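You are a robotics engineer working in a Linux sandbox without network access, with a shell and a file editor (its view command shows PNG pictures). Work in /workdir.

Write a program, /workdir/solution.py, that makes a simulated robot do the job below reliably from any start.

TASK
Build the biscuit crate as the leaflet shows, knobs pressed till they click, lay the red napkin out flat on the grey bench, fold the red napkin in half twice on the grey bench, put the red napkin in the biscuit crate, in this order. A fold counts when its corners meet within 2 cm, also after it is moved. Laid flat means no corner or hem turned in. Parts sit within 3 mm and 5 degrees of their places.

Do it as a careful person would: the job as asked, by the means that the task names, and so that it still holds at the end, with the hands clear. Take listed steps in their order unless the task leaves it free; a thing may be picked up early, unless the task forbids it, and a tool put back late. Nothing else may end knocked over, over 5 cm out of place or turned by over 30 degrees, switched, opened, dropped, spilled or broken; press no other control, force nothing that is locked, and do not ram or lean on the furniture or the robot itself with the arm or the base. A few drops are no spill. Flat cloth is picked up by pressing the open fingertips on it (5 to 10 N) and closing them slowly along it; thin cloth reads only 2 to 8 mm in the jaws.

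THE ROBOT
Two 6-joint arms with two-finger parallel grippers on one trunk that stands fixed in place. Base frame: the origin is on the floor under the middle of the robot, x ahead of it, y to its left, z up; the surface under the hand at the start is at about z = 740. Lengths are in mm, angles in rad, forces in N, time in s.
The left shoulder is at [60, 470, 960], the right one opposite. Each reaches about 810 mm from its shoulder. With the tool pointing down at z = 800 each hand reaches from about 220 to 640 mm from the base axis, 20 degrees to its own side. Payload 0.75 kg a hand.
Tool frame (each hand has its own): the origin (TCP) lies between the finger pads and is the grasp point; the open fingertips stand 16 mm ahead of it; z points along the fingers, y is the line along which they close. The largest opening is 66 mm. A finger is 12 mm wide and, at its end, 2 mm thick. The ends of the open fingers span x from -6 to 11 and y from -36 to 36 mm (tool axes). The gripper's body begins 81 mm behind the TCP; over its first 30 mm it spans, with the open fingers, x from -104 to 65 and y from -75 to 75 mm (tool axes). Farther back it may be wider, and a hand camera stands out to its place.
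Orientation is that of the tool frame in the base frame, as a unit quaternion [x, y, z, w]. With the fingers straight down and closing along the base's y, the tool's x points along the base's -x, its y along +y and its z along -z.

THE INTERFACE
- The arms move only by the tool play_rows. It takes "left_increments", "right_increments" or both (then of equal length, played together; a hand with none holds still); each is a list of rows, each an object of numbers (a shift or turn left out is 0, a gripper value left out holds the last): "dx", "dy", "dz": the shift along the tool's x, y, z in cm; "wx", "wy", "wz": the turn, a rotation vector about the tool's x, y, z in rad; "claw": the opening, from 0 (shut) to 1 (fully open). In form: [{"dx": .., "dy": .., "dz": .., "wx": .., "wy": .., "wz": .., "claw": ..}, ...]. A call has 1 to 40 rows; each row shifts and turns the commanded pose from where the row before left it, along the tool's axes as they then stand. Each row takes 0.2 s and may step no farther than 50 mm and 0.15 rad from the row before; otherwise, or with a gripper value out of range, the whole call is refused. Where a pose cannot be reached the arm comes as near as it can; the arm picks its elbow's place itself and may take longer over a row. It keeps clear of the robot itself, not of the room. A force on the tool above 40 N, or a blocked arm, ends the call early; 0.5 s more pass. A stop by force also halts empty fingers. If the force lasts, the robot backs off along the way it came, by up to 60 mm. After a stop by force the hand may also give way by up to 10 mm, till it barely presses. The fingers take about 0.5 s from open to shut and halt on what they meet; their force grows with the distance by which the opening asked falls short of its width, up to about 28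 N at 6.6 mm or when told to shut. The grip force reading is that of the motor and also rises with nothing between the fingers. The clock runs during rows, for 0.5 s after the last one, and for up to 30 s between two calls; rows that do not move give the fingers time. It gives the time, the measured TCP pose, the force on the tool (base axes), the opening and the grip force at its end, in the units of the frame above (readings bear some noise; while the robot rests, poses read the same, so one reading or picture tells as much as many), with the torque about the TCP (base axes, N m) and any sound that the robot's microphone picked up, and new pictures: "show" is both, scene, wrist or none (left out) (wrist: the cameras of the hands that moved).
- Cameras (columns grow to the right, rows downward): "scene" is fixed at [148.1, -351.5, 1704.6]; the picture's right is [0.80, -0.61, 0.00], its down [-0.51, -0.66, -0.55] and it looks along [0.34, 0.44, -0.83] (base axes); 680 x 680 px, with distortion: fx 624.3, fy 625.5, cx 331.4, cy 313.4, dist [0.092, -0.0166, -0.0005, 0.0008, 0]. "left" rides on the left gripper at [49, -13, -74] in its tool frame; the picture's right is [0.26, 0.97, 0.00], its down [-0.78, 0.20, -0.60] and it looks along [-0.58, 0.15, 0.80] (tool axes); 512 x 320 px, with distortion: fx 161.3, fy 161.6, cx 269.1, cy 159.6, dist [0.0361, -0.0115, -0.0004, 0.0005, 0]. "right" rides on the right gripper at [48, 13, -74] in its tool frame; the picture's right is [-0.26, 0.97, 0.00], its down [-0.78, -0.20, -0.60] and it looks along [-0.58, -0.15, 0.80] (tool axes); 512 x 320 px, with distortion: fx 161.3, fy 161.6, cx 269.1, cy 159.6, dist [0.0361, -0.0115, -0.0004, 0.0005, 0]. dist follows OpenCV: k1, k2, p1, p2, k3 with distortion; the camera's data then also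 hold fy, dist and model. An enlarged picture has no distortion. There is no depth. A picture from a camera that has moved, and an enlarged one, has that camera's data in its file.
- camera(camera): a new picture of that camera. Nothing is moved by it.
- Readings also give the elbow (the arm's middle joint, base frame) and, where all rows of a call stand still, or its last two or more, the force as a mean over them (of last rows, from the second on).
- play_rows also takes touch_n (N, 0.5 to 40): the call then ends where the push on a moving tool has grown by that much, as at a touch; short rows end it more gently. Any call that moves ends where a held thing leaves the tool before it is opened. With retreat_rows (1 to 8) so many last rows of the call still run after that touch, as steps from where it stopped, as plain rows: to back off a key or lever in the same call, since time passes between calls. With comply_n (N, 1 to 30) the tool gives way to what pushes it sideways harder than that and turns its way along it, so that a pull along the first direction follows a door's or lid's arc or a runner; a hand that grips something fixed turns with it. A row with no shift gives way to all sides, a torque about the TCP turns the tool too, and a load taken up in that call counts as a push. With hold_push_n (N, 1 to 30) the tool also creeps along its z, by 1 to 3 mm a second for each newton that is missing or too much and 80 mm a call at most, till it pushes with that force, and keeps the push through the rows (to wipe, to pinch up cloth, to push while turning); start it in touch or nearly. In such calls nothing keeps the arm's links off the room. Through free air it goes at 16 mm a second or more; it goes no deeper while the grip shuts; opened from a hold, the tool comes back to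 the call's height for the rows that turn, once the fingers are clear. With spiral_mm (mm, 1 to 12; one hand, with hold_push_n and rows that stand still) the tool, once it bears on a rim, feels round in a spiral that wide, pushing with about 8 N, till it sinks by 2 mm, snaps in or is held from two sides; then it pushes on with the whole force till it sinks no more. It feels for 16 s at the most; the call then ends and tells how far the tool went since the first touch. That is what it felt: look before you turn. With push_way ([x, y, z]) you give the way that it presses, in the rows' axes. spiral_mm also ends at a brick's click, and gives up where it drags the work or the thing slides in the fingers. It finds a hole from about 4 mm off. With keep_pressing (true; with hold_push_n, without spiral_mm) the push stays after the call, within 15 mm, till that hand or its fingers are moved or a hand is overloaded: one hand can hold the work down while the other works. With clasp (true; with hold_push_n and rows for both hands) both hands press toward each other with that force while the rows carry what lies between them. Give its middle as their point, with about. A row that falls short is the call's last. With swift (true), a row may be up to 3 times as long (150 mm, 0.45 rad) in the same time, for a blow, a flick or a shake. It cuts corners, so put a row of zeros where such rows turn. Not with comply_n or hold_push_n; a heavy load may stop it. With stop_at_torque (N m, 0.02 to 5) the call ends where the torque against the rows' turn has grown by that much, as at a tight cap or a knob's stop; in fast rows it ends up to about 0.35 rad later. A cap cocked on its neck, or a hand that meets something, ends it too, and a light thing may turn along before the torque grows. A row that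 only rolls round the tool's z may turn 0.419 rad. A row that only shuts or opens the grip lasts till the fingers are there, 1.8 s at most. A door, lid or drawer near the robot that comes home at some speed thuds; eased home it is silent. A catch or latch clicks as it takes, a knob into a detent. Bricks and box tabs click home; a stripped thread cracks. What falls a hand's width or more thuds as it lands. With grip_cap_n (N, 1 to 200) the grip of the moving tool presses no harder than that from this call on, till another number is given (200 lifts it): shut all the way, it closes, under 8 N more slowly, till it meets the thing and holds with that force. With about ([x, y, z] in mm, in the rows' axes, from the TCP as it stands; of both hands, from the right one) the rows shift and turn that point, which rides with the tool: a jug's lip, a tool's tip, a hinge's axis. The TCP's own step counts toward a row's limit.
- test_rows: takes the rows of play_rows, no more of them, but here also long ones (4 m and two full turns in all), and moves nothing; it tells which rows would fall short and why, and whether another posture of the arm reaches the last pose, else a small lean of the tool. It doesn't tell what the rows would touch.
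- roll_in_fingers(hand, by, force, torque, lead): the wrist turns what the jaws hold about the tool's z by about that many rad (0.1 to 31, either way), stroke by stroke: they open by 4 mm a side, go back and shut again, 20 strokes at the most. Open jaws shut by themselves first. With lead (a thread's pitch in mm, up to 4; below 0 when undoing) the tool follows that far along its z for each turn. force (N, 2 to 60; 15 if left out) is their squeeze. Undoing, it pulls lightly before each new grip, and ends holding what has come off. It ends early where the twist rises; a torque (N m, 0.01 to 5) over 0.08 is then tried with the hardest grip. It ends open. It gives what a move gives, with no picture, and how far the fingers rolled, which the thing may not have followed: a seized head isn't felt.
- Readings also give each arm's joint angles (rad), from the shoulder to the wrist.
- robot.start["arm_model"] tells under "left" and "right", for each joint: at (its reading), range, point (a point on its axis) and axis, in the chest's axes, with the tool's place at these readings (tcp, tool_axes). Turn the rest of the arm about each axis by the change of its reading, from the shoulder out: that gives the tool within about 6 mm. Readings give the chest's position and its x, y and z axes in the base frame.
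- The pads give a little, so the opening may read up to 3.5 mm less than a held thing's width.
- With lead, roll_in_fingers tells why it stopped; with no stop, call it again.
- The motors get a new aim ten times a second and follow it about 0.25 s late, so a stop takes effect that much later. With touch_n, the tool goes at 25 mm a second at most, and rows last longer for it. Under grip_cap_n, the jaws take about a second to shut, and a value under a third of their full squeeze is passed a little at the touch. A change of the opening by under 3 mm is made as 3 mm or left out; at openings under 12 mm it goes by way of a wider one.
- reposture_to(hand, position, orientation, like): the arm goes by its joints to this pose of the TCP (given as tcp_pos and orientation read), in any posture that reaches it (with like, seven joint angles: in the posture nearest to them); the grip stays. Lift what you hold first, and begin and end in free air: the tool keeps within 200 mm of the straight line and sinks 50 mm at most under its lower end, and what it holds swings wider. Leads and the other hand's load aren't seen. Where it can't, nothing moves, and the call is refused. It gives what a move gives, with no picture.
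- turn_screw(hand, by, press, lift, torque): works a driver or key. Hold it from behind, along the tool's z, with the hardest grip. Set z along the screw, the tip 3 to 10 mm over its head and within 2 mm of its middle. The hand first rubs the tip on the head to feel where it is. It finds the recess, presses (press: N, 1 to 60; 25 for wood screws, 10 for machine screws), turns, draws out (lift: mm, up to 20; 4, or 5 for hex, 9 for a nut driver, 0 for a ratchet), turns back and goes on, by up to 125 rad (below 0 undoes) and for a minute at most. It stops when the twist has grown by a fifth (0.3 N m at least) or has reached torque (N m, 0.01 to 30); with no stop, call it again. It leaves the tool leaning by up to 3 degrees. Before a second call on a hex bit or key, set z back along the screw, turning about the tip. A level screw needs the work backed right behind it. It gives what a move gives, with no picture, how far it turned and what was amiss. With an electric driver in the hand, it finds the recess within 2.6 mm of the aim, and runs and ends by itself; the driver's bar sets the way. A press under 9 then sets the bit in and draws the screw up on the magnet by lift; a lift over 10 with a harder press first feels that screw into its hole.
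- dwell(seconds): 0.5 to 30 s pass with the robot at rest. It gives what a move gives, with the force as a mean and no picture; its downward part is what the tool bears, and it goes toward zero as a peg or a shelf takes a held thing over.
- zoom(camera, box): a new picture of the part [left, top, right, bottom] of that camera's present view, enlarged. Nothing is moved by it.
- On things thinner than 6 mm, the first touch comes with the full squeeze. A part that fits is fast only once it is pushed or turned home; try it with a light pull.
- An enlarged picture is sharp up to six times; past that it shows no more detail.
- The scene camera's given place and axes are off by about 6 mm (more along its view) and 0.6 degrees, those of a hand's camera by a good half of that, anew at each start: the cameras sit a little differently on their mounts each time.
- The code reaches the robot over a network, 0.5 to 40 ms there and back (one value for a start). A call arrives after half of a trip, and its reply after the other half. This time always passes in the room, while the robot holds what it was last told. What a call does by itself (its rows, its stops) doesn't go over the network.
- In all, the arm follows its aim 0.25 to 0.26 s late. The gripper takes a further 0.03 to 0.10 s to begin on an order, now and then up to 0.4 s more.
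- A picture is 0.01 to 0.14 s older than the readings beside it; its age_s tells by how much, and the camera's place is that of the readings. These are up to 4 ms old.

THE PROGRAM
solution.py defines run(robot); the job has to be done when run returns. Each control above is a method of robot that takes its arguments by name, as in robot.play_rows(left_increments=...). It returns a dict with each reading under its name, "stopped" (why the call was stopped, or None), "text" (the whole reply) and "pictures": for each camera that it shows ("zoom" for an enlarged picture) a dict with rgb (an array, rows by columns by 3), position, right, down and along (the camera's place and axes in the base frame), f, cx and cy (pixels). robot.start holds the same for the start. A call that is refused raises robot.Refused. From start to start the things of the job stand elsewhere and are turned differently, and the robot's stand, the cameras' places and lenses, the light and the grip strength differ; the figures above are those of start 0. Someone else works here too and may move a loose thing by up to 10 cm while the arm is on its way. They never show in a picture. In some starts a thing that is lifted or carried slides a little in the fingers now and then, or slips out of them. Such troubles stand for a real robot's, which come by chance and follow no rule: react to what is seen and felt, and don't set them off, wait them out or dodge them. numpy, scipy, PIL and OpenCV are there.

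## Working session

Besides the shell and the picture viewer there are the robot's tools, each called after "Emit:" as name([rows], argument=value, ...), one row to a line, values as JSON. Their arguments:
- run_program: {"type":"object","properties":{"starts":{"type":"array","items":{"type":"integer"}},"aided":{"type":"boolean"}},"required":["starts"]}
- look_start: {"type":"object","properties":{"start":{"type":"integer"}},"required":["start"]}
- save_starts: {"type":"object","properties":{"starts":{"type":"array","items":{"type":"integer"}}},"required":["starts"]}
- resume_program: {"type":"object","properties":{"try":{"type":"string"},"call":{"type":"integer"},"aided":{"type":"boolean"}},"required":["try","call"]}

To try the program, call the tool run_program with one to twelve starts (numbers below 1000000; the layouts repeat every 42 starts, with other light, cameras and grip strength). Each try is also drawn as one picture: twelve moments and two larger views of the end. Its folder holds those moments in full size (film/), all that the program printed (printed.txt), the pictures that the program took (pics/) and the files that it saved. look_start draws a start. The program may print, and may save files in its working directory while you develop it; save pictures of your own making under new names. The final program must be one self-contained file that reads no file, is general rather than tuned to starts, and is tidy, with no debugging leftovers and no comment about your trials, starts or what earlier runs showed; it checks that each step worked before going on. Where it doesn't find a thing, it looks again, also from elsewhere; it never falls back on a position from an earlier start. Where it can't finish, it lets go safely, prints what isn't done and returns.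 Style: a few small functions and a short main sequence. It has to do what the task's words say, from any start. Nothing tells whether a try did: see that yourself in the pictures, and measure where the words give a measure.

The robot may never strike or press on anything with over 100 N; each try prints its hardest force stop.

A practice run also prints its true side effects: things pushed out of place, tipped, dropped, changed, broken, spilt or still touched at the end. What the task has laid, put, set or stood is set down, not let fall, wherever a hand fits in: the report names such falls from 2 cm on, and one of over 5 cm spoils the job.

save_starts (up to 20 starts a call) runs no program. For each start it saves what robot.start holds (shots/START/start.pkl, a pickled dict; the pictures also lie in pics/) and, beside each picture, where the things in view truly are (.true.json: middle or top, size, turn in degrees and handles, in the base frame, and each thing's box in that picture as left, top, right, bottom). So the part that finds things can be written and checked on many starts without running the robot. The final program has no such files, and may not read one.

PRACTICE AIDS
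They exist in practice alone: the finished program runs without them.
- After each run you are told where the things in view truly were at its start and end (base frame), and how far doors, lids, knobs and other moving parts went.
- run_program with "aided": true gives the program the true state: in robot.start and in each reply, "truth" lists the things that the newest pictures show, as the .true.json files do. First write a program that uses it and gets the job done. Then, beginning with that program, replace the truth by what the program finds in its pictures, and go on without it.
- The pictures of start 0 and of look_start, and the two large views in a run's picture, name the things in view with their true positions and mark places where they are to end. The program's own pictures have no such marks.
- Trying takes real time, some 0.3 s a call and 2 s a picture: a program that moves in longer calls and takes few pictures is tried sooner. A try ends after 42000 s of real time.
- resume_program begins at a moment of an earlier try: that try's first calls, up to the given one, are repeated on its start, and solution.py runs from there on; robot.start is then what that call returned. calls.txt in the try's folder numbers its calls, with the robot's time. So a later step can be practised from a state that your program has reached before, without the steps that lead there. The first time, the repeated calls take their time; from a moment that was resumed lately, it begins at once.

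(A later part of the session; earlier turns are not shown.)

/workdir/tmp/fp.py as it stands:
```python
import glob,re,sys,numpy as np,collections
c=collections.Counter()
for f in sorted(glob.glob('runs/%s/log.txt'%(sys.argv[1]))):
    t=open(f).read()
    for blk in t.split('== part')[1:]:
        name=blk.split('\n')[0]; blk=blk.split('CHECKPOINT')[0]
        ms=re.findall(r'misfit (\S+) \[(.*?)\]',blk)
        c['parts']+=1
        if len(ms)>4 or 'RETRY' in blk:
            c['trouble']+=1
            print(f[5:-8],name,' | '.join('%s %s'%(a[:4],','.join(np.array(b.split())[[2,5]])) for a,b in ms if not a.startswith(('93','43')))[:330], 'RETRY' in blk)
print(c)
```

Emit:
run_program(starts=[93,83,45,47,96,104,87,53], aided=true)

```text
start 93: the program ran to its end; ended at 716 s after 626 calls; force stops 0; side effects: none; picture: runs/167_start93/film.png
truly, at the start (base frame, mm): crate base middle [463.0, 80.0, 779.0], turned -98.0 degrees; green fir side middle [472.0, 408.0, 773.0], turned -3.0 degrees; red star side middle [470.0, 373.0, 773.0], turned -3.0 degrees; cream arched side middle [469.0, 338.0, 784.0], turned -3.0 degrees; green fir side middle [467.0, 303.0, 773.0], turned -3.0 degrees; handle rail middle [477.0, 488.0, 781.0], turned -3.0 degrees; handle rail middle [474.0, 446.0, 781.0], turned -3.0 degrees; red corner knob middle [267.0, 470.0, 751.0], turned -178.0 degrees; red corner knob middle [308.0, 428.0, 762.0], turned -93.0 degrees; red corner knob middle [290.0, 338.0, 759.0], turned -26.0 degrees; red corner knob middle [316.0, 277.0, 751.0], turned -80.0 degrees; red napkin middle [483.0, -229.0, 757.0], its own corners [[442.0, -255.0, 740.0], [388.0, -229.0, 757.0], [435.0, -199.0, 771.0], [572.0, -304.0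, 741.0]], 25% lying open; grey bench top [645.0, 30.0, 740.0], turned 90.0 degrees; crate parts board middle [447.0, 394.0, 750.0], turned -93.0 degrees
truly, at the end (base frame, mm): crate base middle [409.0, 75.0, 779.0], turned -92.0 degrees; green fir side middle [406.0, -40.0, 775.0], turned 178.0 degrees; red star side middle [294.0, 78.0, 775.0], turned -92.0 degrees; cream arched side middle [524.0, 71.0, 786.0], turned 88.0 degrees; green fir side middle [413.0, 190.0, 775.0], turned -2.0 degrees; handle rail middle [406.0, -41.0, 822.0], turned 178.0 degrees; handle rail middle [412.0, 189.0, 822.0], turned -2.0 degrees; red corner knob middle [297.0, 193.0, 823.0], turned -70.0 degrees; red corner knob middle [290.0, -37.0, 823.0], turned 123.0 degrees; red corner knob middle [520.0, -43.0, 823.0], turned 94.0 degrees; red corner knob middle [527.0, 187.0, 823.0], turned 159.0 degrees; red napkin middle [629.0, -406.0, 757.0], its own corners [[608.0, -288.0, 741.0], [618.0, -335.0, 754.0], [621.0, -410.0, 790.0], [697.0, -364.0, 741.0]], 23% lying open; grey bench top [645.0, 30.0, 740.0], turned 90.0 degrees; biscuit crate top [409.0, 75.0, 749.0], turned -92.0 degrees; crate parts board middle [445.0, 395.0, 750.0], turned -93.0 degrees
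built [709.9, 621]

start 83: the program ran to its end; ended at 464 s after 435 calls; force stops 0; side effects: none; picture: runs/167_start83/film.png
truly, at the start (base frame, mm): crate base middle [496.0, 184.0, 779.0], turned -92.0 degrees; green fir side middle [467.0, 479.0, 773.0], turned 4.0 degrees; red star side middle [470.0, 444.0, 773.0], turned 4.0 degrees; cream arched side middle [472.0, 409.0, 784.0], turned 4.0 degrees; green fir side middle [474.0, 374.0, 773.0], turned 4.0 degrees; handle rail middle [462.0, 559.0, 781.0], turned 4.0 degrees; handle rail middle [465.0, 517.0, 781.0], turned 4.0 degrees; red corner knob middle [293.0, 559.0, 759.0], turned -94.0 degrees; red corner knob middle [292.0, 444.0, 759.0], turned -136.0 degrees; red corner knob middle [318.0, 286.0, 751.0], turned 168.0 degrees; red corner knob middle [321.0, 400.0, 759.0], turned -76.0 degrees; red napkin middle [421.0, -200.0, 756.0], its own corners [[400.0, -248.0, 741.0], [329.0, -202.0, 741.0], [418.0, -84.0, 741.0], [551.0, -245.0, 742.0]], 33% lying open; grey bench top [645.0, 80.0, 740.0], turned 90.0 degrees; biscuit crate top [496.0, 184.0, 749.0], turned -92.0 degrees; crate parts board middle [443.0, 462.0, 750.0], turned -86.0 degrees
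truly, at the end (base frame, mm): crate base middle [399.0, 74.0, 779.0], turned -92.0 degrees; green fir side middle [397.0, -41.0, 775.0], turned 178.0 degrees; red star side middle [284.0, 78.0, 775.0], turned -92.0 degrees; cream arched side middle [514.0, 71.0, 786.0], turned 88.0 degrees; green fir side middle [403.0, 189.0, 775.0], turned -2.0 degrees; handle rail middle [462.0, 559.0, 781.0], turned 4.0 degrees; handle rail middle [403.0, 189.0, 822.0], turned -2.0 degrees; red corner knob middle [293.0, 559.0, 759.0], turned -94.0 degrees; red corner knob middle [292.0, 444.0, 759.0], turned -136.0 degrees; red corner knob middle [318.0, 286.0, 751.0], turned 168.0 degrees; red corner knob middle [321.0, 400.0, 759.0], turned -76.0 degrees; red napkin middle [608.0, -328.0, 759.0], its own corners [[630.0, -374.0, 746.0], [559.0, -193.0, 743.0], [675.0, -278.0, 761.0], [657.0, -391.0, 782.0]], 26% lying open; grey bench top [645.0, 80.0, 740.0], turned 90.0 degrees; biscuit crate top [399.0, 74.0, 749.0], turned -92.0 degrees; crate parts board middle [443.0, 462.0, 750.0], turned -86.0 degrees
FAILED a part of the crate is out of the left arm's reach

start 45: the program ran to its end; ended at 784 s after 649 calls; force stops 0; side effects: none; picture: runs/167_start45/film.png
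truly, at the start (base frame, mm): crate base middle [493.0, 64.0, 779.0], turned -78.0 degrees; green fir side middle [475.0, 405.0, 773.0], turned 0.0 degrees; red star side middle [475.0, 370.0, 773.0], turned 0.0 degrees; cream arched side middle [475.0, 335.0, 784.0], turned 0.0 degrees; green fir side middle [475.0, 300.0, 773.0], turned 0.0 degrees; handle rail middle [475.0, 486.0, 781.0], turned 0.0 degrees; handle rail middle [475.0, 443.0, 781.0], turned 0.0 degrees; red corner knob middle [302.0, 489.0, 759.0], turned -78.0 degrees; red corner knob middle [277.0, 421.0, 752.0], turned 149.0 degrees; red corner knob middle [320.0, 347.0, 759.0], turned -102.0 degrees; red corner knob middle [268.0, 248.0, 750.0], turned -119.0 degrees; red napkin middle [428.0, -245.0, 756.0], its own corners [[388.0, -284.0, 741.0], [329.0, -238.0, 754.0], [415.0, -145.0, 741.0], [532.0, -329.0, 741.0]], 35% lying open; grey bench top [645.0, 30.0, 740.0], turned 90.0 degrees; biscuit crate top [493.0, 64.0, 749.0], turned -78.0 degrees; crate parts board middle [450.0, 390.0, 750.0], turned -90.0 degrees
truly, at the end (base frame, mm): crate base middle [391.0, 78.0, 779.0], turned -92.0 degrees; green fir side middle [387.0, -37.0, 775.0], turned 178.0 degrees; red star side middle [276.0, 83.0, 775.0], turned -92.0 degrees; cream arched side middle [506.0, 73.0, 786.0], turned 88.0 degrees; green fir side middle [397.0, 193.0, 775.0], turned -3.0 degrees; handle rail middle [386.0, -37.0, 822.0], turned 178.0 degrees; handle rail middle [396.0, 193.0, 822.0], turned -2.0 degrees; red corner knob middle [281.0, 198.0, 823.0], turned 98.0 degrees; red corner knob middle [511.0, 188.0, 823.0], turned -158.0 degrees; red corner knob middle [501.0, -41.0, 823.0], turned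 142.0 degrees; red corner knob middle [271.0, -32.0, 823.0], turned -154.0 degrees; red napkin middle [663.0, -372.0, 760.0], its own corners [[594.0, -335.0, 741.0], [680.0, -396.0, 750.0], [618.0, -306.0, 741.0], [624.0, -331.0, 741.0]], 18% lying open; grey bench top [645.0, 30.0, 740.0], turned 90.0 degrees; biscuit crate top [391.0, 78.0, 749.0], turned -92.0 degrees; crate parts board middle [452.0, 390.0, 750.0], turned -90.0 degrees
built [775.2, 643]

start 47: the program ran to its end; ended at 688 s after 614 calls; force stops 0; side effects: none; picture: runs/167_start47/film.png
truly, at the start (base frame, mm): crate base middle [435.0, 98.0, 779.0], turned -83.0 degrees; green fir side middle [469.0, 404.0, 773.0], turned 3.0 degrees; red star side middle [471.0, 369.0, 773.0], turned 3.0 degrees; cream arched side middle [473.0, 334.0, 784.0], turned 3.0 degrees; green fir side middle [475.0, 299.0, 773.0], turned 3.0 degrees; handle rail middle [465.0, 485.0, 781.0], turned 3.0 degrees; handle rail middle [467.0, 442.0, 781.0], turned 3.0 degrees; red corner knob middle [309.0, 509.0, 751.0], turned 95.0 degrees; red corner knob middle [305.0, 441.0, 759.0], turned -124.0 degrees; red corner knob middle [259.0, 345.0, 751.0], turned 161.0 degrees; red corner knob middle [330.0, 303.0, 759.0], turned -12.0 degrees; red napkin middle [483.0, -229.0, 757.0], its own corners [[441.0, -255.0, 740.0], [388.0, -229.0, 757.0], [434.0, -199.0, 771.0], [572.0, -304.0, 741.0]], 25% lying open; grey bench top [645.0, 30.0, 740.0], turned 90.0 degrees; biscuit crate top [435.0, 98.0, 749.0], turned -83.0 degrees; crate parts board middle [445.0, 387.0, 750.0], turned -87.0 degrees; biscuit crate leaflet middle [765.0, 154.0, 873.0], turned -85.0 degrees
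truly, at the end (base frame, mm): crate base middle [408.0, 81.0, 779.0], turned -90.0 degrees; green fir side middle [409.0, -35.0, 775.0], turned -180.0 degrees; red star side middle [294.0, 80.0, 775.0], turned -90.0 degrees; cream arched side middle [523.0, 80.0, 786.0], turned 90.0 degrees; green fir side middle [409.0, 195.0, 775.0], turned 0.0 degrees; handle rail middle [408.0, -34.0, 822.0], turned -180.0 degrees; handle rail middle [408.0, 195.0, 822.0], turned 0.0 degrees; red corner knob middle [293.0, 196.0, 823.0], turned -100.0 degrees; red corner knob middle [523.0, -34.0, 823.0], turned 145.0 degrees; red corner knob middle [293.0, -34.0, 823.0], turned 18.0 degrees; red corner knob middle [523.0, 196.0, 823.0], turned 57.0 degrees; red napkin middle [644.0, -335.0, 754.0], its own corners [[610.0, -311.0, 742.0], [671.0, -213.0, 742.0], [697.0, -324.0, 741.0], [653.0, -395.0, 784.0]], 25% lying open; grey bench top [645.0, 30.0, 740.0], turned 90.0 degrees; biscuit crate top [408.0, 81.0, 749.0], turned -90.0 degrees; crate parts board middle [445.0, 387.0, 750.0], turned -87.0 degrees
built [679.7, 608]

start 96: the program ran to its end; ended at 760 s after 666 calls; force stops 0; side effects: none; picture: runs/167_start96/film.png
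truly, at the start (base frame, mm): crate base middle [414.0, 117.0, 779.0], turned -93.0 degrees; green fir side middle [499.0, 408.0, 773.0], turned -5.0 degrees; red star side middle [496.0, 373.0, 773.0], turned -5.0 degrees; cream arched side middle [493.0, 338.0, 784.0], turned -5.0 degrees; green fir side middle [490.0, 303.0, 773.0], turned -5.0 degrees; handle rail middle [507.0, 489.0, 781.0], turned -5.0 degrees; handle rail middle [503.0, 446.0, 781.0], turned -5.0 degrees; red corner knob middle [275.0, 500.0, 751.0], turned -144.0 degrees; red corner knob middle [355.0, 409.0, 759.0], turned -101.0 degrees; red corner knob middle [279.0, 346.0, 751.0], turned 164.0 degrees; red corner knob middle [286.0, 293.0, 751.0], turned 69.0 degrees; red napkin middle [432.0, -273.0, 758.0], its own corners [[386.0, -296.0, 741.0], [393.0, -211.0, 791.0], [382.0, -202.0, 776.0], [509.0, -366.0, 741.0]], 25% lying open; grey bench top [645.0, 30.0, 740.0], turned 90.0 degrees; biscuit crate top [414.0, 117.0, 749.0], turned -93.0 degrees; crate parts board middle [473.0, 395.0, 750.0], turned -95.0 degrees
truly, at the end (base frame, mm): crate base middle [397.0, 60.0, 779.0], turned -96.0 degrees; green fir side middle [386.0, -55.0, 775.0], turned 174.0 degrees; red star side middle [283.0, 70.0, 775.0], turned -96.0 degrees; cream arched side middle [512.0, 48.0, 786.0], turned 84.0 degrees; green fir side middle [410.0, 174.0, 775.0], turned -6.0 degrees; handle rail middle [386.0, -55.0, 822.0], turned 174.0 degrees; handle rail middle [409.0, 174.0, 822.0], turned -6.0 degrees; red corner knob middle [500.0, -66.0, 823.0], turned 102.0 degrees; red corner knob middle [295.0, 186.0, 823.0], turned -165.0 degrees; red corner knob middle [271.0, -43.0, 823.0],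 turned 31.0 degrees; red corner knob middle [523.0, 162.0, 823.0], turned 55.0 degrees; red napkin middle [661.0, -324.0, 755.0], its own corners [[565.0, -278.0, 749.0], [704.0, -237.0, 743.0], [624.0, -298.0, 741.0], [659.0, -451.0, 745.0]], 27% lying open; grey bench top [645.0, 30.0, 740.0], turned 90.0 degrees; biscuit crate top [397.0, 60.0, 749.0], turned -96.0 degrees; crate parts board middle [473.0, 395.0, 750.0], turned -95.0 degrees
built [754.4, 661]

start 104: the program ran to its end; ended at 902 s after 772 calls; force stops 0; side effects: none; picture: runs/167_start104/film.png
truly, at the start (base frame, mm): crate base middle [463.0, 97.0, 779.0], turned -90.0 degrees; green fir side middle [472.0, 402.0, 773.0], turned 0.0 degrees; red star side middle [473.0, 367.0, 773.0], turned 0.0 degrees; cream arched side middle [473.0, 332.0, 784.0], turned 0.0 degrees; green fir side middle [473.0, 297.0, 773.0], turned 0.0 degrees; handle rail middle [472.0, 483.0, 781.0], turned 0.0 degrees; handle rail middle [472.0, 440.0, 781.0], turned 0.0 degrees; red corner knob middle [310.0, 520.0, 751.0], turned 24.0 degrees; red corner knob middle [291.0, 256.0, 751.0], turned -85.0 degrees; red corner knob middle [277.0, 328.0, 754.0], turned -136.0 degrees; red corner knob middle [336.0, 393.0, 759.0], turned 11.0 degrees; red napkin middle [483.0, -229.0, 757.0], its own corners [[441.0, -255.0, 740.0], [388.0, -229.0, 757.0], [434.0, -199.0, 771.0], [572.0, -304.0, 741.0]], 25% lying open; grey bench top [645.0, 30.0, 740.0], turned 90.0 degrees; biscuit crate top [463.0, 97.0, 749.0], turned -90.0 degrees; crate parts board middle [447.0, 387.0, 750.0], turned -90.0 degrees
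truly, at the end (base frame, mm): crate base middle [396.0, 82.0, 779.0], turned -93.0 degrees; green fir side middle [391.0, -34.0, 775.0], turned 177.0 degrees; red star side middle [281.0, 87.0, 775.0], turned -93.0 degrees; cream arched side middle [511.0, 75.0, 786.0], turned 87.0 degrees; green fir side middle [401.0, 197.0, 775.0], turned -3.0 degrees; handle rail middle [390.0, -34.0, 822.0], turned 177.0 degrees; handle rail middle [402.0, 196.0, 822.0], turned -3.0 degrees; red corner knob middle [275.0, -27.0, 823.0], turned 18.0 degrees; red corner knob middle [287.0, 203.0, 823.0], turned -169.0 degrees; red corner knob middle [505.0, -39.0, 823.0], turned 44.0 degrees; red corner knob middle [517.0, 190.0, 823.0], turned 85.0 degrees; red napkin middle [641.0, -368.0, 754.0], its own corners [[649.0, -274.0, 741.0], [630.0, -428.0, 740.0], [577.0, -419.0, 766.0], [676.0, -351.0, 740.0]], 23% lying open; grey bench top [645.0, 30.0, 740.0], turned 90.0 degrees; biscuit crate top [396.0, 82.0, 749.0], turned -93.0 degrees; crate parts board middle [447.0, 387.0, 750.0], turned -90.0 degrees
built [893.7, 766]

start 87: the program ran to its end; ended at 760 s after 649 calls; force stops 0; side effects: none; picture: runs/167_start87/film.png
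truly, at the start (base frame, mm): crate base middle [493.0, 64.0, 779.0], turned -78.0 degrees; green fir side middle [475.0, 405.0, 773.0], turned 0.0 degrees; red star side middle [475.0, 370.0, 773.0], turned 0.0 degrees; cream arched side middle [475.0, 335.0, 784.0], turned 0.0 degrees; green fir side middle [475.0, 300.0, 773.0], turned 0.0 degrees; handle rail middle [475.0, 486.0, 781.0], turned 0.0 degrees; handle rail middle [475.0, 443.0, 781.0], turned 0.0 degrees; red corner knob middle [303.0, 489.0, 759.0], turned -78.0 degrees; red corner knob middle [277.0, 421.0, 752.0], turned 149.0 degrees; red corner knob middle [320.0, 347.0, 759.0], turned -102.0 degrees; red corner knob middle [268.0, 248.0, 750.0], turned -119.0 degrees; red napkin middle [428.0, -245.0, 756.0], its own corners [[388.0, -284.0, 741.0], [329.0, -239.0, 754.0], [415.0, -145.0, 741.0], [532.0, -329.0, 741.0]], 35% lying open; grey bench top [645.0, 30.0, 740.0], turned 90.0 degrees; biscuit crate top [493.0, 64.0, 749.0], turned -78.0 degrees; crate parts board middle [450.0, 390.0, 750.0], turned -90.0 degrees
truly, at the end (base frame, mm): crate base middle [399.0, 77.0, 779.0], turned -89.0 degrees; green fir side middle [401.0, -38.0, 775.0], turned -179.0 degrees; red star side middle [284.0, 76.0, 775.0], turned -89.0 degrees; cream arched side middle [514.0, 78.0, 786.0], turned -89.0 degrees; green fir side middle [397.0, 192.0, 775.0], turned 1.0 degrees; handle rail middle [400.0, -38.0, 822.0], turned -179.0 degrees; handle rail middle [397.0, 193.0, 822.0], turned 1.0 degrees; red corner knob middle [282.0, 191.0, 823.0], turned 81.0 degrees; red corner knob middle [285.0, -39.0, 823.0], turned 149.0 degrees; red corner knob middle [515.0, -36.0, 823.0], turned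 148.0 degrees; red corner knob middle [512.0, 194.0, 823.0], turned -147.0 degrees; red napkin middle [611.0, -379.0, 758.0], its own corners [[584.0, -299.0, 749.0], [654.0, -348.0, 778.0], [705.0, -386.0, 759.0], [671.0, -359.0, 741.0]], 22% lying open; grey bench top [645.0, 30.0, 740.0], turned 90.0 degrees; biscuit crate top [399.0, 77.0, 749.0], turned -89.0 degrees; crate parts board middle [451.0, 390.0, 750.0], turned -90.0 degrees
built [754.0, 644]

start 53: the program ran to its end; ended at 622 s after 568 calls; force stops 0; side effects: none; picture: runs/167_start53/film.png
truly, at the start (base frame, mm): crate base middle [474.0, 113.0, 779.0], turned -98.0 degrees; green fir side middle [488.0, 453.0, 773.0], turned 4.0 degrees; red star side middle [490.0, 418.0, 773.0], turned 4.0 degrees; cream arched side middle [493.0, 383.0, 784.0], turned 4.0 degrees; green fir side middle [495.0, 348.0, 773.0], turned 4.0 degrees; handle rail middle [483.0, 534.0, 781.0], turned 4.0 degrees; handle rail middle [485.0, 491.0, 781.0], turned 4.0 degrees; red corner knob middle [316.0, 535.0, 758.0], turned 38.0 degrees; red corner knob middle [283.0, 463.0, 751.0], turned 68.0 degrees; red corner knob middle [277.0, 412.0, 751.0], turned 69.0 degrees; red corner knob middle [319.0, 326.0, 759.0], turned -81.0 degrees; red napkin middle [439.0, -151.0, 758.0], its own corners [[398.0, -193.0, 741.0], [344.0, -123.0, 755.0], [399.0, -32.0, 741.0], [522.0, -210.0, 742.0]], 30% lying open; biscuit crate top [474.0, 113.0, 749.0], turned -98.0 degrees; crate parts board middle [464.0, 436.0, 750.0], turned -86.0 degrees
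truly, at the end (base frame, mm): crate base middle [402.0, 73.0, 779.0], turned -91.0 degrees; green fir side middle [400.0, -42.0, 775.0], turned 179.0 degrees; red star side middle [288.0, 75.0, 775.0], turned -91.0 degrees; cream arched side middle [517.0, 69.0, 786.0], turned 89.0 degrees; green fir side middle [406.0, 187.0, 775.0], turned -1.0 degrees; handle rail middle [400.0, -43.0, 822.0], turned 179.0 degrees; handle rail middle [405.0, 188.0, 822.0], turned -1.0 degrees; red corner knob middle [514.0, -45.0, 823.0], turned 98.0 degrees; red corner knob middle [285.0, -40.0, 823.0], turned 143.0 degrees; red corner knob middle [520.0, 185.0, 823.0], turned 89.0 degrees; red corner knob middle [290.0, 190.0, 823.0], turned -103.0 degrees; red napkin middle [624.0, -344.0, 758.0], its own corners [[620.0, -233.0, 741.0], [635.0, -274.0, 743.0], [608.0, -416.0, 753.0], [642.0, -249.0, 745.0]], 20% lying open; grey bench top [645.0, 80.0, 740.0], turned 90.0 degrees; biscuit crate top [402.0, 73.0, 749.0], turned -91.0 degrees; crate parts board middle [464.0, 436.0, 750.0], turned -86.0 degrees
built [613.4, 562]
```

```bash
cd /workdir; python3 tmp/fp.py '167*'; grep -E "errors|wall" runs/167_start83/log.txt runs/158_start83/log.txt | cut -c1-200; grep -A4 "== part brown" runs/167_start83/log.txt runs/158_start83/log.txt | cut -c1-170; tail -12 runs/167_start83/log.txt | cut -c1-170; cat lib/i_find.py
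```

```text
167_start104  green 0 -1 57.6 55.6,57.2 | in 48.2,43.2 | 57.6 57.8,57.3 | in 39.2,42.1 | down 0.3,-0.3 False
167_start45  cream 1 0 57.6 59.8,58.9 | in 48.6,41.9 | 57.6 61.4,60.6 | in 43.8,43. | down 1.5,0.6 False
167_start47  green 0 -1 57.6 56.1,57. | in 51.2,36.7 | 57.6 61.,60. | in 44.6,43.8 | down 0.,-0.5 False
167_start47  brown 0 -1 26.0 23.3,23.5 | in 16.1,15. | 26.0 26.1,25.4 | in 13.8,7. | down 0.1,-1.3 False
167_start83  red -1 0 57.6 59.7,58.1 | in 49.6,48.3 | 57.6 57.6,57.5 | in 41.,45. | down -0.6,-1.8 False
167_start83  brown 0 -1  True
167_start93  cream 1 0 57.6 58.1,57.6 | in 47.3,45.1 | 57.6 58.8,59. | in 44.1,43.7 | down -0.9,-0.1 False
167_start93  green 0 1 57.6 56.9,55.8 | in 51.1,35. | 57.6 58.3,58.7 | in 42.,42.6 | down -0.1,-0.1 False
Counter({'parts': 48, 'trouble': 8})
runs/167_start83/log.txt:  32 #56 errors [ 0.8 -0.1  0.  -1.4  0.   1.2] [-0.  -0.  -1.   0.6 -1.5 -2.3]
runs/167_start83/log.txt:  38 #64 errors [ 0.6  0.2 -0.  -2.5 -2.5  1.2] [-0.9  2.9 -0.5 -0.4  1.9  0.8]
runs/167_start83/log.txt: 219 #195 errors [ 0.9  0.2  0.2 -2.3 -2.   1.7] [ 0.  -0.1 -2.7 -4.8  0.8 -0.3]
runs/158_start83/log.txt:  30 #56 errors [ 0.8 -0.1  0.1 -1.4  0.   1.2] [-15.4 -24.3  -1.    0.3  -1.8  -2.1]
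runs/158_start83/log.txt:  35 #64 errors [ 1.2 -0.2  0.3 -2.6 -1.8  1.6] [ -6.4 -12.4  -1.1   8.6  -1.   -2.5]
runs/158_start83/log.txt: 178 #176 errors [ 1.3 -0.   0.4 -2.3 -1.9  1.6] [ -9.  -23.2  -4.6  -4.3   0.7  -1.5]
runs/158_start83/log.txt: 498 #491 CHECKPOINT walls
runs/167_start83/log.txt: 394 #358 == part brown 0 1
runs/167_start83/log.txt- 394 #358 plan 0.31 0.00
runs/167_start83/log.txt- 399 #363 take 0.47 [ 0.6  2.8  0.  -0.  -0.   0.1]
runs/167_start83/log.txt- 403 #365 shut l p [469.2 515.  791.3] err [ 2.5 -0.6 -0.7] [-0.  -0.2 -0.4] F [ 0.7 -0.3  5.9] w 7.80
runs/167_start83/log.txt- 406 #367 lifted l p [465.  515.9 927.3] err [-1.7  0.4 -2.7] [-0.4  0.5 -0. ] F [ 0.  -0.4 -6.2] w 7.80
--
runs/167_start83/log.txt: 429 #396 == part brown 0 -1
runs/167_start83/log.txt- 429 #396 plan inf 4.94
runs/167_start83/log.txt- 429 #396 RETRY <lambda> a part of the crate is out of the left arm's reach
runs/167_start83/log.txt- 440 #407    best fit [0.75]
runs/167_start83/log.txt- 440 #407 find part 0.75 [461.6 558.3 759.4] [ 0. -0.  1.]
--
runs/158_start83/log.txt: 429 #417 == part brown 0 1
runs/158_start83/log.txt- 429 #417 plan 0.29 0.00
runs/158_start83/log.txt- 433 #421 take 0.47 [0.5 2.6 0.  0.  0.  0.1]
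runs/158_start83/log.txt- 437 #423 shut l p [451.  492.6 792.5] err [ 0.2 -0.7  0.5] [ 0.  -0.3 -0.2] F [-1.8 -0.2  5.7] w 8.10
runs/158_start83/log.txt- 440 #425 lifted l p [450.2 494.9 927.8] err [-0.6  1.5 -2.2] [-0.2  0.4 -0. ] F [ 0.7 -1.5 -6.9] w 8.10
--
runs/158_start83/log.txt: 462 #453 == part brown 0 -1
runs/158_start83/log.txt- 462 #453 plan 2.62 1.23
runs/158_start83/log.txt- 467 #458 take 0.57 [1.2 2.8 0.  0.  0.  0.1]
runs/158_start83/log.txt- 471 #460 shut l p [449.4 537.1 792.1] err [1.5 0.8 1.1] [ 0.  -0.  -0.2] F [2.6 0.5 7.3] w 8.90
runs/158_start83/log.txt- 474 #462 lifted l p [447.6 537.3 930.1] err [-0.3  1.   0.1] [-0.1  0.2 -0.4] F [ 0.7 -0.9 -6. ] w 8.90
 440 #407 find part 0.75 [461.6 558.3 759.4] [ 0. -0.  1.]
 440 #407 plan inf 4.94
 440 #407 RETRY <lambda> a part of the crate is out of the left arm's reach
 449 #418    best fit [0.76]
 449 #418 find part 0.76 [461.4 558.5 759.1] [-0. -0.  1.]
 449 #418 plan inf 4.94
 449 #418 RETRY <lambda> a part of the crate is out of the left arm's reach
 458 #429    best fit [0.75]
 458 #429 find part 0.75 [461.6 558.8 759.2] [ 0. -0.  1.]
 458 #429 plan inf 4.94
 458 #429 RETRY <lambda> a part of the crate is out of the left arm's reach
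 458 #429 FAILED a part of the crate is out of the left arm's reach


# ---------------------------------------------------------------- finding the parts

KIT = ((GREEN, -90, 8), (CREAM, -55, 8), (RED, -20, 8), (GREEN, 15, 8), (RAIL, 53, 20), (RAIL, 96, 20))   # as they stand on their board


def survey(cell):
    """Finds the base and the board of parts, and with them the scene camera's true place."""
    clear_view(cell, (450, 90))
    picture = cell.scene.shoot()
    base = Guess(frame([450, 100, BENCH]), BASE)
    parts = [Guess(frame([475, 400 + y, BENCH + z]), shape) for shape, y, z in KIT]
    rack = Guess(parts[1].T @ frame(17.5 * Y), RACK)
    scores = search(picture, picture.eye, [base], 250, range(-45, 45, 3)), search(picture, picture.eye, parts + [rack], 220, range(-30, 31, 3))
    cell.things = [base, *parts, rack]
    views = cell.views([base.corners, np.vstack([p.corners for p in parts])], trust=25)
    for reaches in (NEAR, CLOSE):
        base.expect(base.T, (8, 8, 0), (0, 0, 3))
        for part in parts:
            part.expect(part.T, (8, 8, 0), (0.2, 0, 2))
        cell.fit(views, [base, *parts], reaches)
    rack.T = parts[1].T @ frame(17.5 * Y)
    cell.scene_eye = views[0][1].T
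    draw('survey', views, cell.things[:-1], cell.things)
    log('survey', *scores, [round(t.share, 2) for t in cell.things], deg(gap(views[0][1].prior, views[0][1].T)))
    cell.base, cell.rack = base, rack
    cell.left.wall = max(cell.left.wall, parts[-1].T[1, 3] + 100)
    park(cell.right)
    return parts
```

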